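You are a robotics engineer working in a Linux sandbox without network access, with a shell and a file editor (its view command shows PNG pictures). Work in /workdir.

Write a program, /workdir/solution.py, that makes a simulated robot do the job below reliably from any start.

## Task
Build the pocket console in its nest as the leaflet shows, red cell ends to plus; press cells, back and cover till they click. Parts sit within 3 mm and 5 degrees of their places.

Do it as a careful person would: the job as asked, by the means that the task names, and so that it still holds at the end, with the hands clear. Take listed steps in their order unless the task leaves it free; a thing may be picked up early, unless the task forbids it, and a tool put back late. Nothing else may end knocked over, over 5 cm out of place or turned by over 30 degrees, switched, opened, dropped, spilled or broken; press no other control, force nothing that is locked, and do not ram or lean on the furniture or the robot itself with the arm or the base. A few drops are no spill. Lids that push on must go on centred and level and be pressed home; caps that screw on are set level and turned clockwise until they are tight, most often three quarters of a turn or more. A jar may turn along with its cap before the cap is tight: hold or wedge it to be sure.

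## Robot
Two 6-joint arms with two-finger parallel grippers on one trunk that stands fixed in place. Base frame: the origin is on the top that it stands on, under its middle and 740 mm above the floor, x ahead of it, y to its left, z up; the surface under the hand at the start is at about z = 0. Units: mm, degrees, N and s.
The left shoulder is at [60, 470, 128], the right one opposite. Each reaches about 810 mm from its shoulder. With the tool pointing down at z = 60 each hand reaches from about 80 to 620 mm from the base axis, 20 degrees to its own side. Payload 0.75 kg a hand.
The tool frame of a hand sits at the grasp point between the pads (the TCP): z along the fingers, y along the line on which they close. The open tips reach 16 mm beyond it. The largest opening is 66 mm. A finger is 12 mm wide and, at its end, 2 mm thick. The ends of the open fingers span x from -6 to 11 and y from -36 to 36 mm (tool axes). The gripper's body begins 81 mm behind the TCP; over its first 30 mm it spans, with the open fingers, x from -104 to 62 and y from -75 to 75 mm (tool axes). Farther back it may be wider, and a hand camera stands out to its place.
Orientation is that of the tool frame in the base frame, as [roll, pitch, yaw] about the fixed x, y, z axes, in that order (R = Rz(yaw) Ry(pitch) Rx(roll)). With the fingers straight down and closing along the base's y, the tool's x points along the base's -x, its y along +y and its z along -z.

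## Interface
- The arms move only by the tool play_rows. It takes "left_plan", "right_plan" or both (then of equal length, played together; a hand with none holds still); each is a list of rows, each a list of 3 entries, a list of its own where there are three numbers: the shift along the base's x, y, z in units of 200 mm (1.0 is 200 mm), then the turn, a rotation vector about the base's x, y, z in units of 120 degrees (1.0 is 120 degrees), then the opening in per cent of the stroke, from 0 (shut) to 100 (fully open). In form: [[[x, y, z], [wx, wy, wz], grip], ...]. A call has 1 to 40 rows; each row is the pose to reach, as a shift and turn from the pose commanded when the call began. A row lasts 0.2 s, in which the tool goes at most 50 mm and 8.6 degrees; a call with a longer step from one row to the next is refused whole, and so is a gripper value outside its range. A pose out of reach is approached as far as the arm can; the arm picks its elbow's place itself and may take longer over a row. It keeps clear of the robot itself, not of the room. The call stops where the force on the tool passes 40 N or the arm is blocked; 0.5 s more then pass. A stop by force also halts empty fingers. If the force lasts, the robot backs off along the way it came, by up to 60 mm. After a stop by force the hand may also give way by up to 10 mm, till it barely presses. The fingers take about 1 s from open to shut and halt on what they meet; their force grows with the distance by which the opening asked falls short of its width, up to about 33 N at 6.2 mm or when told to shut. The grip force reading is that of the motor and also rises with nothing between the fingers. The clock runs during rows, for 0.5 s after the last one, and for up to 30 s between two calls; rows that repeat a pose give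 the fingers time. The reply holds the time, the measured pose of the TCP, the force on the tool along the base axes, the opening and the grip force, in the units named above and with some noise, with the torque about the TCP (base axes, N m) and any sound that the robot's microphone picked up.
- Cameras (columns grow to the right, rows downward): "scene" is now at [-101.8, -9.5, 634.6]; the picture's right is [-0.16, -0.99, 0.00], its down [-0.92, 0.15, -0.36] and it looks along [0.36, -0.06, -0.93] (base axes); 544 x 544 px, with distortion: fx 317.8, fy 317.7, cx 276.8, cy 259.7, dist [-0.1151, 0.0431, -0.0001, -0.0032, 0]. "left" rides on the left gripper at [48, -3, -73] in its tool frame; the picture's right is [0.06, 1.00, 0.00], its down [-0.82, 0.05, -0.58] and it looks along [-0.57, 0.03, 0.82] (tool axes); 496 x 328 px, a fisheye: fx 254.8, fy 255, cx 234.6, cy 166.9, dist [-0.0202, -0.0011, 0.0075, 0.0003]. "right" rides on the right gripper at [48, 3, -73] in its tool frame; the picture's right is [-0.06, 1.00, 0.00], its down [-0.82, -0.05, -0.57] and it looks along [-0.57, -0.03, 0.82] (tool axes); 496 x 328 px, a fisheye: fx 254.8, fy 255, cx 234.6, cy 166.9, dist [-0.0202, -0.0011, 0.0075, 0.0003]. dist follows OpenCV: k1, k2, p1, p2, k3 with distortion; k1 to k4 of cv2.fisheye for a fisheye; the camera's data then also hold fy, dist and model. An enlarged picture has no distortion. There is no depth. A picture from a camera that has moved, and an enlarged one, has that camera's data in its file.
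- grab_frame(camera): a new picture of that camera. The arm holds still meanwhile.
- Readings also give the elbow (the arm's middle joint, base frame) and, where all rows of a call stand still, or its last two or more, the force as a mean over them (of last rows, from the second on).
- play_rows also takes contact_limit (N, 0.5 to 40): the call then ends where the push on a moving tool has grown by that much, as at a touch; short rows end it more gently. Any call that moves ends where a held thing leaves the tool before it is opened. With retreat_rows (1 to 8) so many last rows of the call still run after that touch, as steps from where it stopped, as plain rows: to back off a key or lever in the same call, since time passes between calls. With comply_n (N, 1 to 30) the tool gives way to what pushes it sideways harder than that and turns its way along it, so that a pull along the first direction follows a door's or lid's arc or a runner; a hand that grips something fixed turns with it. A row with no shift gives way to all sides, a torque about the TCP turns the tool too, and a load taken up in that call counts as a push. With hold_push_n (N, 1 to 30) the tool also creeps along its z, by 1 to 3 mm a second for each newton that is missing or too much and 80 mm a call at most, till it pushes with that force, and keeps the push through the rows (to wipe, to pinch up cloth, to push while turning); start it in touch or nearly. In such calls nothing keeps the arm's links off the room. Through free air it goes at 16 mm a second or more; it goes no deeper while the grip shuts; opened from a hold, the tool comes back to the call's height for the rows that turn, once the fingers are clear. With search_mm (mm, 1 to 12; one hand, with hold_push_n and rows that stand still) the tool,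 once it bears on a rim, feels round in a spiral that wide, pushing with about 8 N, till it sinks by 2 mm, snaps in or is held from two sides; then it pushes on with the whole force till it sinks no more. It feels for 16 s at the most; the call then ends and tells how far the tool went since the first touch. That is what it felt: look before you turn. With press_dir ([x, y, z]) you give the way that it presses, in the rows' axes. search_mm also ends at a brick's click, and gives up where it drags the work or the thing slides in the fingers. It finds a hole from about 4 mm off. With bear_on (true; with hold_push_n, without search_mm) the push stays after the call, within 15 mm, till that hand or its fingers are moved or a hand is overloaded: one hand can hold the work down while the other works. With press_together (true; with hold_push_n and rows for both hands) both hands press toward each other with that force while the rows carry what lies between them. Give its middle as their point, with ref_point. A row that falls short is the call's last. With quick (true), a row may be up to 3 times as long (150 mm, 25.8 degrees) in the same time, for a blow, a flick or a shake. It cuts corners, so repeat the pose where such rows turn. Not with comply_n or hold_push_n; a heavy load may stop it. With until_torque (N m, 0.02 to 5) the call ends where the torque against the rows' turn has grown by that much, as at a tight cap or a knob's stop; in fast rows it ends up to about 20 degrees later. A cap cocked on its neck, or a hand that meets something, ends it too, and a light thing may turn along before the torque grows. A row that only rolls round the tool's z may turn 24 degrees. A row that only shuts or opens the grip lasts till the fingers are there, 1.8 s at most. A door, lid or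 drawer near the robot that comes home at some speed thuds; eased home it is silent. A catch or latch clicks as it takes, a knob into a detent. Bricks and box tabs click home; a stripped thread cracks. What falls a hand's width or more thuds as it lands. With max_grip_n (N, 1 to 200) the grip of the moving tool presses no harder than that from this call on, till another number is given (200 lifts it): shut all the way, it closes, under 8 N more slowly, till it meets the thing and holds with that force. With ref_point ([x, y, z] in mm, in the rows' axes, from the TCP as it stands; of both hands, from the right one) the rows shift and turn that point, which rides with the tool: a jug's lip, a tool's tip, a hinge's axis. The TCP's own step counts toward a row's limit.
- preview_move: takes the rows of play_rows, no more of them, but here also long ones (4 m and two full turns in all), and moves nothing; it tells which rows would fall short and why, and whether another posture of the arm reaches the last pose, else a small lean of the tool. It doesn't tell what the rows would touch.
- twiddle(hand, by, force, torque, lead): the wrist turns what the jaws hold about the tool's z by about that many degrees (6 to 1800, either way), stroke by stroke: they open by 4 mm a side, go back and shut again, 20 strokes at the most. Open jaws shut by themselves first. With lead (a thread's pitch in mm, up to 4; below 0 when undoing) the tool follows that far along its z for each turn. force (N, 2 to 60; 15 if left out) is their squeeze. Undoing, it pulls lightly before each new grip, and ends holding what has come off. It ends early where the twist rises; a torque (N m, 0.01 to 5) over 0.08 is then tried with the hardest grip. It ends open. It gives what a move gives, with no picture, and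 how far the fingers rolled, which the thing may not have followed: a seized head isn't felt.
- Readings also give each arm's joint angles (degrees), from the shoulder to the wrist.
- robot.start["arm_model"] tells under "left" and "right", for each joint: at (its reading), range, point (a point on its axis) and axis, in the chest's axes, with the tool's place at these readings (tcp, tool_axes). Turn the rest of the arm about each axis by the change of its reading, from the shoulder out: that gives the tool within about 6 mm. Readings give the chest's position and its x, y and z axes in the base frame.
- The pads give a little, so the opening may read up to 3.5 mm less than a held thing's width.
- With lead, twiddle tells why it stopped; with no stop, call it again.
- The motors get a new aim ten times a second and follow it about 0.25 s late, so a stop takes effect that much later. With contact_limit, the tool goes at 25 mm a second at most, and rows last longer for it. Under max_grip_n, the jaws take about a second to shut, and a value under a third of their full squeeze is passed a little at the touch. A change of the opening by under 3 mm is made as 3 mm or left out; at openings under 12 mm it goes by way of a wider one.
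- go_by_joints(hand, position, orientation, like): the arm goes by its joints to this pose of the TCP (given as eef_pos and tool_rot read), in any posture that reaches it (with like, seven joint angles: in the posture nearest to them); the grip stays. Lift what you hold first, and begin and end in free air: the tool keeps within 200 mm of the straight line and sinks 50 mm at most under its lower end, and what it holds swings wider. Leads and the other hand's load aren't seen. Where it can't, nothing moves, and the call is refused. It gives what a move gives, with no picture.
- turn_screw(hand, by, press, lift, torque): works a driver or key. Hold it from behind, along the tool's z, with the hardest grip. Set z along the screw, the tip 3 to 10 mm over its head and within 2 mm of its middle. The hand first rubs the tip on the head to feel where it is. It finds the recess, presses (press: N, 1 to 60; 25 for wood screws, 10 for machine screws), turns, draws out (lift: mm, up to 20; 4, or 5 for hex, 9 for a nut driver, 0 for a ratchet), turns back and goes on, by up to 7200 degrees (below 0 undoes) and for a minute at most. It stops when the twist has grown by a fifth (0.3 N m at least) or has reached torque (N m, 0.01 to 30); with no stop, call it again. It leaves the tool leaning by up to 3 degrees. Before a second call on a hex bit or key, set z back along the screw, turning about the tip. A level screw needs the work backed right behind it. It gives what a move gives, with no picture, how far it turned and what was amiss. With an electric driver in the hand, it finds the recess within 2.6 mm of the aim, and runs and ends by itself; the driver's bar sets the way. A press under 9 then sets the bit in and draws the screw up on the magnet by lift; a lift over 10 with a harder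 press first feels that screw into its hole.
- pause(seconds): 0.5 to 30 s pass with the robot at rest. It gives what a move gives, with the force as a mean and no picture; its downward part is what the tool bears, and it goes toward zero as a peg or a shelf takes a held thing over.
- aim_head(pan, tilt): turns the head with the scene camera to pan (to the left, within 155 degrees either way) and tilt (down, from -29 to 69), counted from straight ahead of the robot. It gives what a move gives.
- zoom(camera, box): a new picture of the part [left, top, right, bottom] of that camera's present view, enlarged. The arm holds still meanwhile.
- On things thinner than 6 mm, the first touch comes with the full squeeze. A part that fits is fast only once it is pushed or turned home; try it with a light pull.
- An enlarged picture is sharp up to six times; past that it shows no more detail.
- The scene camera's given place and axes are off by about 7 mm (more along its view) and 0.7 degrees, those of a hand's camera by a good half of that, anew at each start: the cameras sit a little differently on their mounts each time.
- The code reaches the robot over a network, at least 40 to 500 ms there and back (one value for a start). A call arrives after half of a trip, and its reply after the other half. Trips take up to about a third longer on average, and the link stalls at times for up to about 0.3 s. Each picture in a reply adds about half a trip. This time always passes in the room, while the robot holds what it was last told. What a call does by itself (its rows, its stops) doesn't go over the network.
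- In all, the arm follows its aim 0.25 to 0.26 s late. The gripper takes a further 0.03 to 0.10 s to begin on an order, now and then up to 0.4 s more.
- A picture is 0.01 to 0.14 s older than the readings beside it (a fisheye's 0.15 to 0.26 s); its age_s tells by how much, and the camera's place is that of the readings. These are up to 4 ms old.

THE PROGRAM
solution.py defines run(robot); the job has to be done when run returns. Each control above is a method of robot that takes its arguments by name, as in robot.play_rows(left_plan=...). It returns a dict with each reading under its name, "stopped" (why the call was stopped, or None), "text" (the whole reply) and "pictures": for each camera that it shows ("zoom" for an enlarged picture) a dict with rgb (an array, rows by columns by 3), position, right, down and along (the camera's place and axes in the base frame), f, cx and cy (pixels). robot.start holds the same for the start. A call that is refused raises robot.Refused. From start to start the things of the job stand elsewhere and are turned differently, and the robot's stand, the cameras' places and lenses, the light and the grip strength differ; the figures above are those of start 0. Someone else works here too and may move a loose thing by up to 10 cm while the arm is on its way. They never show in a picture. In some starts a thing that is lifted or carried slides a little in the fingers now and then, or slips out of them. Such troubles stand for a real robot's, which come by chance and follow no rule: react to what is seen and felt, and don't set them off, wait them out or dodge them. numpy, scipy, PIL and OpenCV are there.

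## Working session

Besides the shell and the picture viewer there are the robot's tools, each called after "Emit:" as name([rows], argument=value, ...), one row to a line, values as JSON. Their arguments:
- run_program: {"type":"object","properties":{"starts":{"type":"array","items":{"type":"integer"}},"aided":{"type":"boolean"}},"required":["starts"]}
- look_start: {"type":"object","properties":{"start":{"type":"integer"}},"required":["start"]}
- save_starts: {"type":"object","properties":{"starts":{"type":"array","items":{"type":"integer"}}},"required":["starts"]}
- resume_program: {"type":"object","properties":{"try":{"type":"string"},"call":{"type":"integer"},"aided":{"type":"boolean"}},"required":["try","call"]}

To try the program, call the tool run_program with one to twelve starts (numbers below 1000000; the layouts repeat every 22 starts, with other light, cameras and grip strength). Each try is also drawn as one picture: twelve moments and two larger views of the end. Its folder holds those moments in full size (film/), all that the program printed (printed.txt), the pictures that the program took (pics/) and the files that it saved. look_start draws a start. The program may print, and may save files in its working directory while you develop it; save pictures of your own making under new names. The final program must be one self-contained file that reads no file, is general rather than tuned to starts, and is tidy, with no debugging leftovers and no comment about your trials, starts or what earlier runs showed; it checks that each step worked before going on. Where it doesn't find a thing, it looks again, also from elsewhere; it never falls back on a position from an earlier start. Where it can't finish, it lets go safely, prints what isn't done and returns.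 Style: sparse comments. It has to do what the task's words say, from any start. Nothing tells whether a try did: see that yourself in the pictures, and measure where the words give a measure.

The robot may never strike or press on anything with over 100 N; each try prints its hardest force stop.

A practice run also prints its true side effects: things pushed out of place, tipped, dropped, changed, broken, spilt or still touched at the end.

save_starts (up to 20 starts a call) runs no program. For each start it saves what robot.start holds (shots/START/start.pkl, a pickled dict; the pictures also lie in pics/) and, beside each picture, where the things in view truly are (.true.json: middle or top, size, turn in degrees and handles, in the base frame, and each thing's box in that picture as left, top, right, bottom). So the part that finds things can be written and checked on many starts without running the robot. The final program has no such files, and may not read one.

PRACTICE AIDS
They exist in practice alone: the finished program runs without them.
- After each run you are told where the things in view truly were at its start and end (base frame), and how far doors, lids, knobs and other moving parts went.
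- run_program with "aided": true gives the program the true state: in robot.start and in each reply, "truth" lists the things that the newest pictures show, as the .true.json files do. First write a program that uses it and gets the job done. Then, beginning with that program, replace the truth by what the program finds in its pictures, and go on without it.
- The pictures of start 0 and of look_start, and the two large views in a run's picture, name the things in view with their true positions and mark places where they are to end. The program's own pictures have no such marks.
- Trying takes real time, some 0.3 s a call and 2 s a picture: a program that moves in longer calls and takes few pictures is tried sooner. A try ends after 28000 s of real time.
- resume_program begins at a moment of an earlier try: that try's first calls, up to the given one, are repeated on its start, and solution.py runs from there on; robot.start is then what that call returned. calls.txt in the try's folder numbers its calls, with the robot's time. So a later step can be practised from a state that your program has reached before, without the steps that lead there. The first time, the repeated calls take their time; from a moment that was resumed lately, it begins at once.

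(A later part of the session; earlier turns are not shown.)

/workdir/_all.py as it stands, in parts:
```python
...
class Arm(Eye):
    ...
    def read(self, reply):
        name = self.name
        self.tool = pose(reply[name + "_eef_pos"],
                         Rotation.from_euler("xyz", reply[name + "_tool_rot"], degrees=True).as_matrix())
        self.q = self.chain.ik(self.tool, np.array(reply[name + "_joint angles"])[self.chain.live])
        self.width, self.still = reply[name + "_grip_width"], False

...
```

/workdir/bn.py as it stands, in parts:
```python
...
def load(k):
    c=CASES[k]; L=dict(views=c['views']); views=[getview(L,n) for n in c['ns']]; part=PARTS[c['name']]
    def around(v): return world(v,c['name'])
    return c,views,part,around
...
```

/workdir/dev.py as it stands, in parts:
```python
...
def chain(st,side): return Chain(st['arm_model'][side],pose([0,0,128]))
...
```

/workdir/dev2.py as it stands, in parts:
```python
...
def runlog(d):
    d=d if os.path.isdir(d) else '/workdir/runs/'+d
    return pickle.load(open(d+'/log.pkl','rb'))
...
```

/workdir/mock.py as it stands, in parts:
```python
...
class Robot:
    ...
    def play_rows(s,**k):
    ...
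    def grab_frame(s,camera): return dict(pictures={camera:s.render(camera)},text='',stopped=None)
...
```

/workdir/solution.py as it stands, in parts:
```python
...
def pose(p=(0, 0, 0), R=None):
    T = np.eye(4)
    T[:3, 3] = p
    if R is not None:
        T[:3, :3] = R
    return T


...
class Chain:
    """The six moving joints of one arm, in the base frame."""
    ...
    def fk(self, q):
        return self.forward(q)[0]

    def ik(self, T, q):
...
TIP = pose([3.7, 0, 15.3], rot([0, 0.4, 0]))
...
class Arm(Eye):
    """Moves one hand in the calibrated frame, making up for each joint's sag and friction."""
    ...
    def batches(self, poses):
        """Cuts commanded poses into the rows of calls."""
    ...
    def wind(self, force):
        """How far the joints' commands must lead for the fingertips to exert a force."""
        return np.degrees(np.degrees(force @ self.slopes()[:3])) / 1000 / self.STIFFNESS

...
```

```bash
cd /workdir && cat > t37.py <<'E'
exec(open('/workdir/dev2.py').read())
for d in sorted(glob.glob('runs/*/log.pkl')):
    if int(d[5:8])<20: continue
    try: L=pickle.load(open(d,'rb'))
    except Exception as e: continue
    R=[l for l in L['log'] if l['kind']=='read' and l['arm']=='left' and l['T'] is not None]
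    for k in range(8,len(R)-2):
        a,b=R[k],R[k+1]
        if abs(a['w']-57.4)<1 and b['w']>63 and 35<a['T'][2,3]<50 and abs(a['T'][0,3]-170)<5:
            pre=any(l.get('extra',{}).get('heard') for l in R[k-8:k+1])
            later=[round(l['t']-b['t']) for l in R[k+2:k+45] if l.get('extra',{}).get('heard')][:1]
            fz=[l['f'][2] for l in R[k-4:k+2]]
            cl=[ (c,n) for c,n in zip(R[k+2:k+45],R[k+3:k+46]) if n.get('extra',{}).get('heard') and abs(n['w']-49)<3][:1]
            print(d[5:17],'PRE ' if pre else 'REL ' if b.get('extra',{}).get('heard') else '    ','z',[round(float(l['T'][2,3]),1) for l in R[k-3:k+2]],'fz',fz,'clickF',cl[0][0]['f'][2] if cl else '', 'w',a['w'])
E
python t37.py
```

```text
021_start1/l      z [42.1, 42.1, 42.0, 42.1, 38.8] fz [13.4, 14.4, 14.0, 16.5, 11.7, 3.9] clickF 21.6 w 57.4
021_start11/ REL  z [45.5, 45.4, 45.2, 45.4, 45.3] fz [11.2, 11.7, 9.6, 13.7, 5.5, 1.5] clickF  w 57.3
021_start2/l      z [41.4, 41.4, 41.3, 41.4, 39.5] fz [2.6, 9.7, 10.8, 12.1, 5.8, 1.1] clickF 14.7 w 57.3
021_start5/l      z [43.9, 43.9, 43.9, 43.9, 30.6] fz [20.3, 21.1, 20.3, 19.8, 15.8, 4.3] clickF  w 57.9
021_start7/l      z [41.3, 41.2, 41.2, 41.3, 38.2] fz [11.7, 13.8, 12.6, 13.9, 8.6, 3.7] clickF 20.8 w 57.4
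022_start11/ REL  z [42.5, 42.4, 42.4, 42.5, 40.9] fz [11.5, 11.1, 14.1, 12.8, 7.5, 4.4] clickF  w 57.3
022_start12/      z [41.6, 41.5, 41.6, 41.6, 41.4] fz [11.2, 10.1, 11.8, 12.0, 6.1, 1.5] clickF 14.7 w 57.5
022_start13/ PRE  z [40.3, 40.3, 40.3, 40.3, 37.1] fz [12.1, 13.0, 12.3, 12.0, 9.8, 4.2] clickF  w 57.3
022_start14/      z [45.7, 45.6, 45.6, 45.7, 45.5] fz [9.1, 7.7, 9.9, 9.9, 2.7, 3.2] clickF 19.6 w 57.4
023_start24/      z [40.7, 40.7, 40.7, 40.8, 38.4] fz [9.6, 10.3, 11.1, 10.8, 10.2, 3.6] clickF 14.8 w 57.3
024_start15/ PRE  z [40.8, 40.8, 40.1, 40.1, 39.9] fz [6.4, 10.7, 11.8, 12.8, 5.4, 1.9] clickF  w 57.4
024_start3/l      z [40.0, 40.0, 40.0, 40.0, 40.0] fz [6.9, 12.6, 11.7, 12.6, 5.9, 1.5] clickF 17.1 w 57.4
024_start9/l      z [41.1, 41.1, 41.0, 41.1, 39.8] fz [3.5, 9.9, 8.8, 9.5, 5.0, 2.3] clickF 11.5 w 57.4
025_start30/      z [43.4, 41.9, 41.2, 41.2, 41.1] fz [3.2, 3.6, 4.0, 5.8, 3.8, 0.1] clickF 12.3 w 57.4
025_start41/      z [39.2, 39.2, 39.2, 39.2, 39.0] fz [6.2, 10.3, 8.4, 9.8, 6.1, -0.4] clickF 25.6 w 57.3
025_start44/      z [40.8, 40.6, 39.9, 39.9, 39.9] fz [3.1, 8.7, 10.4, 10.1, 6.8, 1.2] clickF  w 57.2
025_start44/      z [41.4, 41.4, 41.3, 41.3, 41.3] fz [9.7, 10.2, 10.8, 13.5, 7.6, 1.3] clickF  w 57.2
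025_start45/      z [41.4, 41.4, 41.3, 41.4, 39.9] fz [13.8, 13.5, 14.5, 14.9, 9.9, 5.6] clickF 14.6 w 57.1
025_start51/      z [40.4, 40.3, 40.3, 40.4, 39.1] fz [12.1, 12.3, 13.3, 13.4, 6.5, 3.0] clickF 21.7 w 57.4
025_start55/      z [41.0, 41.0, 41.0, 41.1, 40.8] fz [13.3, 14.1, 14.6, 13.9, 8.4, 4.3] clickF 16.6 w 57.4
025_start56/      z [41.5, 41.4, 41.3, 41.4, 39.8] fz [7.3, 9.2, 9.2, 11.0, 5.3, 4.3] clickF 22.1 w 57.4
025_start57/      z [41.7, 41.7, 41.7, 41.8, 41.6] fz [5.5, 6.0, 4.6, 8.5, -1.8, -0.2] clickF 20.4 w 57.4
027_start47/      z [40.0, 40.0, 40.0, 40.1, 40.0] fz [2.7, 7.0, 6.3, 6.4, 0.7, 0.8] clickF 13.9 w 57.4
027_start52/      z [42.3, 42.2, 42.1, 42.0, 40.4] fz [11.3, 12.0, 13.6, 15.4, 11.3, 3.5] clickF 22.2 w 57.4
027_start53/      z [41.3, 41.3, 41.3, 41.5, 40.6] fz [12.0, 12.0, 13.4, 12.7, 2.9, -0.3] clickF 17.2 w 57.2
027_start58/      z [40.4, 40.4, 40.3, 40.4, 40.4] fz [6.7, 7.4, 8.8, 8.6, 2.8, 0.8] clickF 11.7 w 57.4
027_start59/      z [40.2, 40.2, 40.2, 40.2, 40.0] fz [9.4, 9.2, 8.2, 9.9, 4.3, -0.9] clickF 22.4 w 57.1
027_start63/      z [39.5, 39.3, 39.3, 39.4, 39.2] fz [7.2, 7.4, 10.9, 10.2, 5.2, 1.0] clickF 19.1 w 57.4
027_start68/      z [40.9, 40.9, 40.9, 41.2, 41.0] fz [4.7, 10.4, 12.0, 7.6, -0.4, 3.7] clickF 21.6 w 57.3
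032_start100      z [41.8, 41.7, 41.7, 41.8, 41.6] fz [11.5, 11.0, 12.3, 12.1, 3.1, 1.9] clickF 19.7 w 57.4
032_start102      z [40.8, 40.8, 40.8, 40.8, 40.7] fz [8.0, 9.1, 9.7, 9.1, 3.9, 1.9] clickF 19.5 w 57.4
032_start108      z [44.3, 44.3, 44.2, 44.3, 44.0] fz [6.7, 8.9, 8.5, 10.5, 4.5, 2.4] clickF 23.8 w 57.4
032_start130      z [40.3, 40.3, 40.3, 40.3, 40.3] fz [10.7, 9.4, 8.7, 9.9, 3.3, -0.4] clickF 14.6 w 57.2
032_start152      z [44.0, 41.8, 40.1, 39.9, 40.0] fz [-1.2, 4.9, 3.5, 4.9, 1.1, -0.6] clickF 17.3 w 57.5
032_start174      z [41.3, 41.4, 41.2, 41.3, 41.1] fz [2.9, 3.2, 5.7, 9.4, 1.9, 3.3] clickF 10.9 w 57.5
032_start86/      z [47.5, 47.4, 47.4, 47.5, 46.7] fz [11.3, 11.2, 12.1, 13.0, 9.4, 4.0] clickF 10.8 w 57.2
032_start89/ PRE  z [42.8, 42.0, 41.2, 41.3, 40.2] fz [5.2, 5.4, 13.9, 12.0, 2.3, 4.2] clickF  w 57.2
032_start91/      z [40.1, 40.1, 40.1, 40.2, 40.2] fz [12.3, 13.1, 13.5, 12.4, 6.3, 1.5] clickF 8.2 w 57.3
032_start97/      z [41.1, 41.0, 41.0, 41.1, 41.1] fz [11.7, 13.0, 15.4, 16.5, 7.6, 1.2] clickF 13.4 w 57.5
043_start199 PRE  z [47.6, 47.5, 46.4, 46.4, 45.5] fz [10.5, 11.8, 11.2, 12.1, 9.9, 0.1] clickF  w 57.4
043_start200      z [40.6, 40.6, 40.6, 40.7, 40.4] fz [10.3, 11.2, 13.0, 11.6, 7.1, 2.6] clickF 8.2 w 57.4
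043_start201      z [40.0, 40.0, 39.9, 40.0, 40.0] fz [8.1, 8.2, 7.5, 8.4, 4.8, 1.7] clickF 21.3 w 57.2
043_start205      z [41.1, 41.1, 41.0, 41.1, 40.0] fz [8.4, 8.1, 7.8, 7.7, 2.3, 3.7] clickF 19.0 w 57.2
043_start206      z [45.7, 45.6, 45.6, 45.7, 45.6] fz [9.3, 9.8, 12.1, 9.0, 4.1, 0.3] clickF 14.5 w 57.4
043_start207 REL  z [41.3, 41.3, 41.3, 41.4, 41.4] fz [12.6, 13.5, 12.0, 13.6, 8.2, 1.2] clickF  w 57.4
043_start209      z [41.7, 41.7, 41.7, 41.8, 41.0] fz [7.4, 12.0, 11.5, 11.6, 6.0, 2.3] clickF  w 57.3
```

```bash
cd /workdir && awk '$2>1305 && $2<1320' runs/022_start11/calls.txt; python - <<'E'
exec(open('/workdir/dev2.py').read())
L=runlog('022_start11')
for l in L['log']:
    if l['kind']=='read' and (1303<l['t']<1319): print(round(l['t'],1),l['T'][:3,3].round(1),'cmd',(l['cmd']@TIP)[:3,3].round(1),l['f'],l['w'],l['extra'])
E
cat > exp/p1.py <<'E'


def run(robot):
    def show(tag, r):
        t = robot.grab_frame(camera='left').get('truth') or []
        print(tag, r['left_eef_pos'], r['left_ft_force'], r['left_grip_width'], r.get('heard'), r.get('stopped') and r['stopped'][:60], [(e['name'][8:12], e['centre'], e['foot_top_z'], e['tilt']) for e in t if e['name'] in ('console back', 'console face')])
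    start = dict(robot.start)
    chest = pose(start["chest position"], Rotation.from_matrix(np.array(start["chest axes"]).T).as_matrix())
    arm = Arm.__new__(Arm); arm.robot, arm.name, arm.chain = robot, 'left', Chain(start['arm_model']['left'], chest)
    arm.read(start); arm.command = arm.tool; arm.opening = 0
    def push(sign):
        aim = arm.chain.ik(arm.command, arm.q)
        for plan, arm.command in arm.batches([arm.chain.fk(aim + arm.wind(f * np.array([0, 0, -sign]))) for f in (1., 2., 3.)]):
            r = robot.play_rows(max_grip_n=24, **plan); arm.read(r)
        return r
    def grip(w):
        arm.opening = w
        r = robot.play_rows(max_grip_n=24, left_plan=[[[0, 0, 0], [0, 0, 0], w / .66]] * 3); arm.read(r); return r
    if MODE == 1:
        show('open', grip(66))
        show('shut', grip(0))
        for k in range(14): show('pull', push(-1))
        for k in range(22):
            r = push(1); show('push', r)
            if r['stopped']: break
    if MODE == 2:
        for k in range(N): r = push(-1); print('ease', r['left_eef_pos'], r['left_ft_force'], r.get('heard'))
        show('open', grip(66))
        show('shut', grip(0))
        for k in range(12):
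            r = push(1); show('push', r)
            if r['stopped'] or r.get('heard'): break
    if MODE == 3:
        for k in range(12):
            r = push(1); show('push', r)
            if r['stopped'] or r.get('heard'): break
        show('open', grip(66))
E
cat src/*.py exp/p1.py > solution.py; echo "MODE=1" >> solution.py
```

```text
982 1306.1 s play_rows
983 1307.3 s play_rows
984 1308.5 s play_rows
985 1309.7 s play_rows
986 1310.9 s play_rows
987 1312.1 s play_rows
988 1313.7 s play_rows
989 1314.9 s play_rows
990 1316.1 s play_rows
991 1317.3 s play_rows
992 1318.9 s play_rows
993 1319.2 s preview_move
1303.7 [167.6  20.1  45.4] cmd [165.7  23.7  55. ] [1.4, -2.7, 1.3] 57.3 {}
1304.9 [167.4  20.3  43.3] cmd [165.6  23.9  50.9] [1.7, -3.9, 4.2] 57.3 {}
1306.1 [167.3  20.   42.6] cmd [166.   24.   47.9] [1.0, -4.5, 7.8] 57.3 {}
1307.3 [167.4  20.   42.5] cmd [166.6  24.2  46.2] [2.5, -2.8, 11.5] 57.3 {}
1308.5 [167.4  20.   42.5] cmd [166.1  24.4  45.7] [1.3, -2.6, 11.1] 57.3 {}
1309.7 [167.4  19.9  42.4] cmd [166.4  24.8  45.2] [2.4, -8.8, 14.1] 57.3 {}
1310.9 [167.5  19.9  42.4] cmd [166.1  24.9  45.4] [2.8, -6.5, 12.8] 57.3 {}
1312.1 [167.5  20.   42.5] cmd [165.4  24.1  49. ] [1.3, -3.6, 7.5] 57.3 {}
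1313.7 [167.1  21.9  40.9] cmd [165.4  24.1  49. ] [1.6, -4.1, 4.4] 65.9 {'heard': 'snap'}
1314.9 [167.   22.2  42.1] cmd [166.4  22.7  52.8] [-4.0, 11.1, -1.3] 65.9 {}
1316.1 [167.6  21.4  44.1] cmd [166.6  22.3  56.1] [-3.6, 12.9, -2.1] 65.9 {}
1317.3 [167.2  22.2  46.5] cmd [165.2  21.9  60.8] [-2.1, 11.2, -3.2] 65.9 {}
1318.9 [167.3  21.4  62.6] cmd [166.   23.5  84.5] [2.3, -13.6, -1.7] 65.9 {}
```

Emit:
resume_program(try="022_start11", call=987, aided=true)

```text
start 11: the program ran to its end; ended at 1382 s after 76 calls; force stops 0; side effects: console front is still touched; console back is still touched; picture: runs/044_start11/film.png
truly, at the start (base frame, mm): screen module middle [192.0, -169.0, 14.0], turned -90.0 degrees; small speaker middle [43.0, -121.0, 9.0], turned 129.0 degrees; cross keycap middle [92.0, -317.0, 11.0], turned -175.0 degrees; round orange keycap middle [77.0, -130.0, 10.0], turned -17.0 degrees; round teal keycap middle [58.0, -207.0, 10.0], turned 64.0 degrees; shoulder keycap middle [90.0, -181.0, 15.0], turned -90.0 degrees; shoulder keycap middle [90.0, -245.0, 15.0], turned -90.0 degrees; round contact pad middle [194.0, -275.0, 13.0], turned -90.0 degrees; oval contact pad middle [138.0, -273.0, 13.0], turned -90.0 degrees; console main board middle [145.0, 248.0, 20.0], turned -95.0 degrees; small cell middle [83.0, 207.0, 14.0], turned -95.0 degrees; small cell middle [51.0, 210.0, 14.0], turned -95.0 degrees; console back middle [219.0, 242.0, 12.0], turned -95.0 degrees; battery cover middle [75.0, 300.0, 15.0], turned -95.0 degrees; pocket console leaflet middle [414.0, -60.0, 133.0], turned -92.0 degrees; console face middle [170.0, 20.0, 29.0], turned -90.0 degrees
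truly, at the end (base frame, mm): console main board middle [169.0, 21.0, 41.0], turned -90.0 degrees; small cell middle [182.0, 21.0, 42.0], turned -90.0 degrees; small cell middle [156.0, 21.0, 45.0], turned -90.0 degrees; console back middle [169.0, 20.0, 44.0], turned -90.0 degrees; battery cover middle [75.0, 300.0, 15.0], turned -95.0 degrees; console face middle [168.0, 21.0, 31.0], turned -90.0 degrees; assembly nest middle [170.0, 20.0, 13.0], turned -90.0 degrees; key tray middle [140.0, -215.0, 15.0], turned -90.0 degrees; board tray middle [143.0, 249.0, 15.0], turned -95.0 degrees; orange t-shirt middle [299.0, -480.0, 30.0], its own corners (two of the hem, then the upper outer ends) [[221.0, -459.0, 2.0], [288.0, -509.0, 5.0], [286.0, -565.0, 1.0], [243.0, -391.0, 1.0]], the middle of its top edge [396.0, -505.0, 9.0], 18% lying open; pocket console leaflet middle [414.0, -60.0, 133.0], turned -92.0 degrees
, 75.0], [65.0, 86.0], 1)]
push [168.5, 11.7, 102.7] [-0.1, -1.3, 3.9] 57.3 None None [('back', [170.0, 7.0, 85.0], [74.0, 95.0], 2), ('face', [170.0, 8.0, 71.0], [61.0, 82.0], 2)]
push [168.0, 13.2, 96.0] [0.4, -2.2, 4.4] 57.3 None None [('back', [170.0, 9.0, 77.0], [65.0, 89.0], 3), ('face', [170.0, 10.0, 64.0], [52.0, 76.0], 3)]
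push [167.9, 14.1, 89.9] [0.4, -0.3, 1.6] 57.3 None None [('back', [169.0, 10.0, 72.0], [59.0, 84.0], 3), ('face', [170.0, 11.0, 59.0], [46.0, 71.0], 3)]
push [167.3, 15.7, 83.3] [-0.4, 0.4, 2.0] 57.3 None None [('back', [169.0, 12.0, 65.0], [52.0, 79.0], 4), ('face', [169.0, 13.0, 52.0], [39.0, 66.0], 4)]
push [167.0, 17.8, 77.8] [0.5, -1.0, 3.5] 57.3 None None [('back', [169.0, 15.0, 59.0], [45.0, 74.0], 5), ('face', [169.0, 16.0, 46.0], [32.0, 61.0], 5)]
push [166.8, 19.0, 71.6] [-0.6, -2.3, 3.5] 57.3 None None [('back', [168.0, 16.0, 53.0], [38.0, 69.0], 6), ('face', [168.0, 18.0, 40.0], [25.0, 56.0], 6)]
push [166.7, 20.2, 69.4] [0.2, -1.7, 5.6] 57.4 None None [('back', [168.0, 17.0, 51.0], [38.0, 63.0], 3), ('face', [168.0, 18.0, 38.0], [25.0, 50.0], 3)]
push [166.3, 21.8, 64.2] [0.5, -0.8, 7.4] 57.3 None None [('back', [168.0, 19.0, 47.0], [38.0, 55.0], 0), ('face', [168.0, 19.0, 33.0], [25.0, 42.0], 0)]
push [166.3, 21.8, 64.0] [2.7, -4.9, 16.3] 57.3 None None [('back', [168.0, 19.0, 46.0], [38.0, 55.0], 0), ('face', [168.0, 19.0, 33.0], [25.0, 42.0], 0)]
push [166.3, 21.9, 63.9] [-0.6, 4.9, 15.7] 57.3 None None [('back', [168.0, 19.0, 46.0], [38.0, 55.0], 0), ('face', [168.0, 19.0, 33.0], [25.0, 42.0], 0)]
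push [166.3, 22.0, 63.8] [0.7, -2.2, 22.3] 57.4 None None [('back', [168.0, 19.0, 46.0], [37.0, 55.0], 0), ('face', [168.0, 19.0, 33.0], [24.0, 42.0], 1)]
push [166.9, 22.8, 62.6] [-1.6, 5.3, 23.5] 57.4 None None [('back', [169.0, 19.0, 46.0], [35.0, 56.0], 2), ('face', [168.0, 19.0, 33.0], [22.0, 44.0], 2)]
push [166.8, 24.5, 54.2] [1.0, -4.2, 22.7] 58.0 None None [('back', [169.0, 20.0, 44.0], [33.0, 55.0], 5), ('face', [168.0, 20.0, 31.0], [20.0, 42.0], 5)]
push [167.2, 24.8, 53.0] [3.5, -7.4, 26.4] 57.8 None None [('back', [169.0, 20.0, 44.0], [33.0, 55.0], 5), ('face', [168.0, 21.0, 31.0], [20.0, 42.0], 5)]
push [166.6, 25.8, 47.1] [2.0, -6.9, 25.2] 58.0 None None [('back', [169.0, 20.0, 44.0], [33.0, 55.0], 5), ('face', [168.0, 21.0, 31.0], [20.0, 42.0], 5)]
push [166.6, 25.9, 46.6] [2.9, -10.4, 33.3] 57.7 None None [('back', [169.0, 20.0, 44.0], [33.0, 55.0], 5), ('face', [168.0, 21.0, 31.0], [20.0, 42.0], 5)]
```

```bash
cd /workdir; wc -l src/*.py; cat exp/p1.py; cat runs/044_start11/printed.txt | tail -40
```

```text
    91 src/a_geom.py
    40 src/b_kin.py
    51 src/c_cam.py
   316 src/d_shape.py
    81 src/d_tint.py
   183 src/e_models.py
   103 src/e_pose.py
   447 src/f_arm.py
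   308 src/g_bench.py
   117 src/h_parts.py
   148 src/i_plan.py
   312 src/j_job.py
  2197 total


def run(robot):
    def show(tag, r):
        t = robot.grab_frame(camera='left').get('truth') or []
        print(tag, r['left_eef_pos'], r['left_ft_force'], r['left_grip_width'], r.get('heard'), r.get('stopped') and r['stopped'][:60], [(e['name'][8:12], e['centre'], e['foot_top_z'], e['tilt']) for e in t if e['name'] in ('console back', 'console face')])
    start = dict(robot.start)
    chest = pose(start["chest position"], Rotation.from_matrix(np.array(start["chest axes"]).T).as_matrix())
    arm = Arm.__new__(Arm); arm.robot, arm.name, arm.chain = robot, 'left', Chain(start['arm_model']['left'], chest)
    arm.read(start); arm.command = arm.tool; arm.opening = 0
    def push(sign):
        aim = arm.chain.ik(arm.command, arm.q)
        for plan, arm.command in arm.batches([arm.chain.fk(aim + arm.wind(f * np.array([0, 0, -sign]))) for f in (1., 2., 3.)]):
            r = robot.play_rows(max_grip_n=24, **plan); arm.read(r)
        return r
    def grip(w):
        arm.opening = w
        r = robot.play_rows(max_grip_n=24, left_plan=[[[0, 0, 0], [0, 0, 0], w / .66]] * 3); arm.read(r); return r
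    if MODE == 1:
        show('open', grip(66))
        show('shut', grip(0))
        for k in range(14): show('pull', push(-1))
        for k in range(22):
            r = push(1); show('push', r)
            if r['stopped']: break
    if MODE == 2:
        for k in range(N): r = push(-1); print('ease', r['left_eef_pos'], r['left_ft_force'], r.get('heard'))
        show('open', grip(66))
        show('shut', grip(0))
        for k in range(12):
            r = push(1); show('push', r)
            if r['stopped'] or r.get('heard'): break
    if MODE == 3:
        for k in range(12):
            r = push(1); show('push', r)
            if r['stopped'] or r.get('heard'): break
        show('open', grip(66))
open [167.3, 22.8, 59.9] [2.0, -4.0, 3.7] 65.9 snap None [('back', [170.0, 20.0, 42.0], [33.0, 50.0], 0), ('face', [170.0, 20.0, 29.0], [20.0, 37.0], 0)]
shut [167.6, 23.1, 59.5] [-1.2, 5.6, 1.3] 57.3 None None [('back', [170.0, 20.0, 42.0], [33.0, 50.0], 0), ('face', [170.0, 20.0, 29.0], [20.0, 37.0], 0)]
pull [167.7, 23.5, 59.5] [-1.7, 5.0, -0.9] 57.3 None None [('back', [169.0, 20.0, 42.0], [33.0, 50.0], 0), ('face', [170.0, 20.0, 29.0], [20.0, 38.0], 0)]
pull [167.7, 22.9, 59.8] [-0.5, 3.8, -4.4] 57.3 None None [('back', [169.0, 19.0, 42.0], [34.0, 51.0], 0), ('face', [170.0, 20.0, 29.0], [21.0, 38.0], 0)]
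pull [167.5, 22.5, 61.2] [0.1, 4.4, -6.8] 57.3 None None [('back', [169.0, 19.0, 43.0], [35.0, 52.0], 0), ('face', [170.0, 20.0, 30.0], [22.0, 39.0], 0)]
pull [167.7, 22.5, 62.1] [2.5, -3.7, -7.7] 57.3 None None [('back', [170.0, 19.0, 44.0], [35.0, 53.0], 0), ('face', [170.0, 20.0, 31.0], [22.0, 40.0], 0)]
pull [167.5, 22.3, 62.8] [1.7, 1.9, -8.9] 57.3 None None [('back', [170.0, 19.0, 45.0], [35.0, 54.0], 1), ('face', [170.0, 19.0, 32.0], [22.0, 42.0], 1)]
pull [167.9, 21.2, 67.9] [-1.2, 5.6, -11.2] 57.4 None None [('back', [170.0, 18.0, 50.0], [37.0, 63.0], 4), ('face', [170.0, 19.0, 37.0], [24.0, 51.0], 4)]
pull [168.0, 16.6, 78.6] [1.2, -0.6, -8.3] 57.3 None None [('back', [170.0, 13.0, 62.0], [48.0, 76.0], 5), ('face', [170.0, 14.0, 49.0], [34.0, 63.0], 5)]
pull [168.4, 14.8, 85.9] [1.5, -3.4, -6.8] 57.3 None None [('back', [170.0, 11.0, 68.0], [55.0, 81.0], 4), ('face', [170.0, 12.0, 55.0], [42.0, 68.0], 4)]
pull [169.0, 12.5, 91.1] [-0.2, 1.1, -9.0] 57.3 None None [('back', [170.0, 9.0, 73.0], [61.0, 85.0], 3), ('face', [171.0, 10.0, 60.0], [48.0, 72.0], 3)]
pull [169.2, 11.3, 98.3] [1.1, -4.2, -7.3] 57.3 None None [('back', [171.0, 7.0, 80.0], [69.0, 91.0], 2), ('face', [171.0, 8.0, 67.0], [56.0, 78.0], 2)]
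pull [169.7, 9.5, 104.0] [0.0, -0.2, -9.4] 57.3 None None [('back', [171.0, 5.0, 86.0], [76.0, 96.0], 1), ('face', [172.0, 5.0, 73.0], [63.0, 83.0], 1)]
pull [170.0, 8.7, 110.6] [2.6, -4.4, -6.8] 57.3 None None [('back', [171.0, 4.0, 93.0], [84.0, 102.0], 1), ('face', [172.0, 4.0, 80.0], [70.0, 89.0], 1)]
pull [170.2, 7.3, 116.6] [0.8, -1.9, -7.0] 57.3 None None [('back', [172.0, 2.0, 99.0], [89.0, 109.0], 2), ('face', [172.0, 2.0, 86.0], [76.0, 96.0], 2)]
pull [170.4, 5.3, 124.9] [2.3, -6.7, -5.7] 57.3 None None [('back', [172.0, 0.0, 107.0], [96.0, 118.0], 2), ('face', [172.0, 0.0, 94.0], [82.0, 105.0], 2)]
push [169.9, 4.5, 125.6] [1.5, -5.9, -1.9] 57.3 None None [('back', [171.0, -1.0, 107.0], [96.0, 119.0], 2), ('face', [172.0, -1.0, 94.0], [83.0, 106.0], 2)]
push [169.9, 4.5, 125.7] [2.4, -7.4, 0.5] 57.3 None None [('back', [171.0, -1.0, 107.0], [96.0, 119.0], 2), ('face', [172.0, -1.0, 94.0], [83.0, 106.0], 2)]
push [169.4, 6.5, 122.8] [0.2, -3.4, 0.2] 57.3 None None [('back', [171.0, 1.0, 105.0], [94.0, 116.0], 2), ('face', [171.0, 1.0, 92.0], [80.0, 103.0], 2)]
push [169.6, 8.5, 120.3] [0.7, -2.8, 3.2] 57.3 None None [('back', [171.0, 3.0, 102.0], [92.0, 112.0], 2), ('face', [172.0, 3.0, 89.0], [78.0, 100.0], 2)]
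push [169.1, 9.7, 114.7] [1.3, -2.8, 4.3] 57.3 None None [('back', [171.0, 5.0, 96.0], [87.0, 106.0], 1), ('face', [171.0, 5.0, 83.0], [74.0, 93.0], 1)]
push [168.9, 10.8, 106.7] [-1.5, 6.7, -1.6] 57.3 None None [('back', [170.0, 6.0, 88.0], [79.0, 98.0], 1), ('face', [171.0, 7.0, 75.0], [65.0, 86.0], 1)]
push [168.5, 11.7, 102.7] [-0.1, -1.3, 3.9] 57.3 None None [('back', [170.0, 7.0, 85.0], [74.0, 95.0], 2), ('face', [170.0, 8.0, 71.0], [61.0, 82.0], 2)]
push [168.0, 13.2, 96.0] [0.4, -2.2, 4.4] 57.3 None None [('back', [170.0, 9.0, 77.0], [65.0, 89.0], 3), ('face', [170.0, 10.0, 64.0], [52.0, 76.0], 3)]
push [167.9, 14.1, 89.9] [0.4, -0.3, 1.6] 57.3 None None [('back', [169.0, 10.0, 72.0], [59.0, 84.0], 3), ('face', [170.0, 11.0, 59.0], [46.0, 71.0], 3)]
push [167.3, 15.7, 83.3] [-0.4, 0.4, 2.0] 57.3 None None [('back', [169.0, 12.0, 65.0], [52.0, 79.0], 4), ('face', [169.0, 13.0, 52.0], [39.0, 66.0], 4)]
push [167.0, 17.8, 77.8] [0.5, -1.0, 3.5] 57.3 None None [('back', [169.0, 15.0, 59.0], [45.0, 74.0], 5), ('face', [169.0, 16.0, 46.0], [32.0, 61.0], 5)]
push [166.8, 19.0, 71.6] [-0.6, -2.3, 3.5] 57.3 None None [('back', [168.0, 16.0, 53.0], [38.0, 69.0], 6), ('face', [168.0, 18.0, 40.0], [25.0, 56.0], 6)]
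push [166.7, 20.2, 69.4] [0.2, -1.7, 5.6] 57.4 None None [('back', [168.0, 17.0, 51.0], [38.0, 63.0], 3), ('face', [168.0, 18.0, 38.0], [25.0, 50.0], 3)]
push [166.3, 21.8, 64.2] [0.5, -0.8, 7.4] 57.3 None None [('back', [168.0, 19.0, 47.0], [38.0, 55.0], 0), ('face', [168.0, 19.0, 33.0], [25.0, 42.0], 0)]
push [166.3, 21.8, 64.0] [2.7, -4.9, 16.3] 57.3 None None [('back', [168.0, 19.0, 46.0], [38.0, 55.0], 0), ('face', [168.0, 19.0, 33.0], [25.0, 42.0], 0)]
push [166.3, 21.9, 63.9] [-0.6, 4.9, 15.7] 57.3 None None [('back', [168.0, 19.0, 46.0], [38.0, 55.0], 0), ('face', [168.0, 19.0, 33.0], [25.0, 42.0], 0)]
push [166.3, 22.0, 63.8] [0.7, -2.2, 22.3] 57.4 None None [('back', [168.0, 19.0, 46.0], [37.0, 55.0], 0), ('face', [168.0, 19.0, 33.0], [24.0, 42.0], 1)]
push [166.9, 22.8, 62.6] [-1.6, 5.3, 23.5] 57.4 None None [('back', [169.0, 19.0, 46.0], [35.0, 56.0], 2), ('face', [168.0, 19.0, 33.0], [22.0, 44.0], 2)]
push [166.8, 24.5, 54.2] [1.0, -4.2, 22.7] 58.0 None None [('back', [169.0, 20.0, 44.0], [33.0, 55.0], 5), ('face', [168.0, 20.0, 31.0], [20.0, 42.0], 5)]
push [167.2, 24.8, 53.0] [3.5, -7.4, 26.4] 57.8 None None [('back', [169.0, 20.0, 44.0], [33.0, 55.0], 5), ('face', [168.0, 21.0, 31.0], [20.0, 42.0], 5)]
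push [166.6, 25.8, 47.1] [2.0, -6.9, 25.2] 58.0 None None [('back', [169.0, 20.0, 44.0], [33.0, 55.0], 5), ('face', [168.0, 21.0, 31.0], [20.0, 42.0], 5)]
push [166.6, 25.9, 46.6] [2.9, -10.4, 33.3] 57.7 None None [('back', [169.0, 20.0, 44.0], [33.0, 55.0], 5), ('face', [168.0, 21.0, 31.0], [20.0, 42.0], 5)]
```

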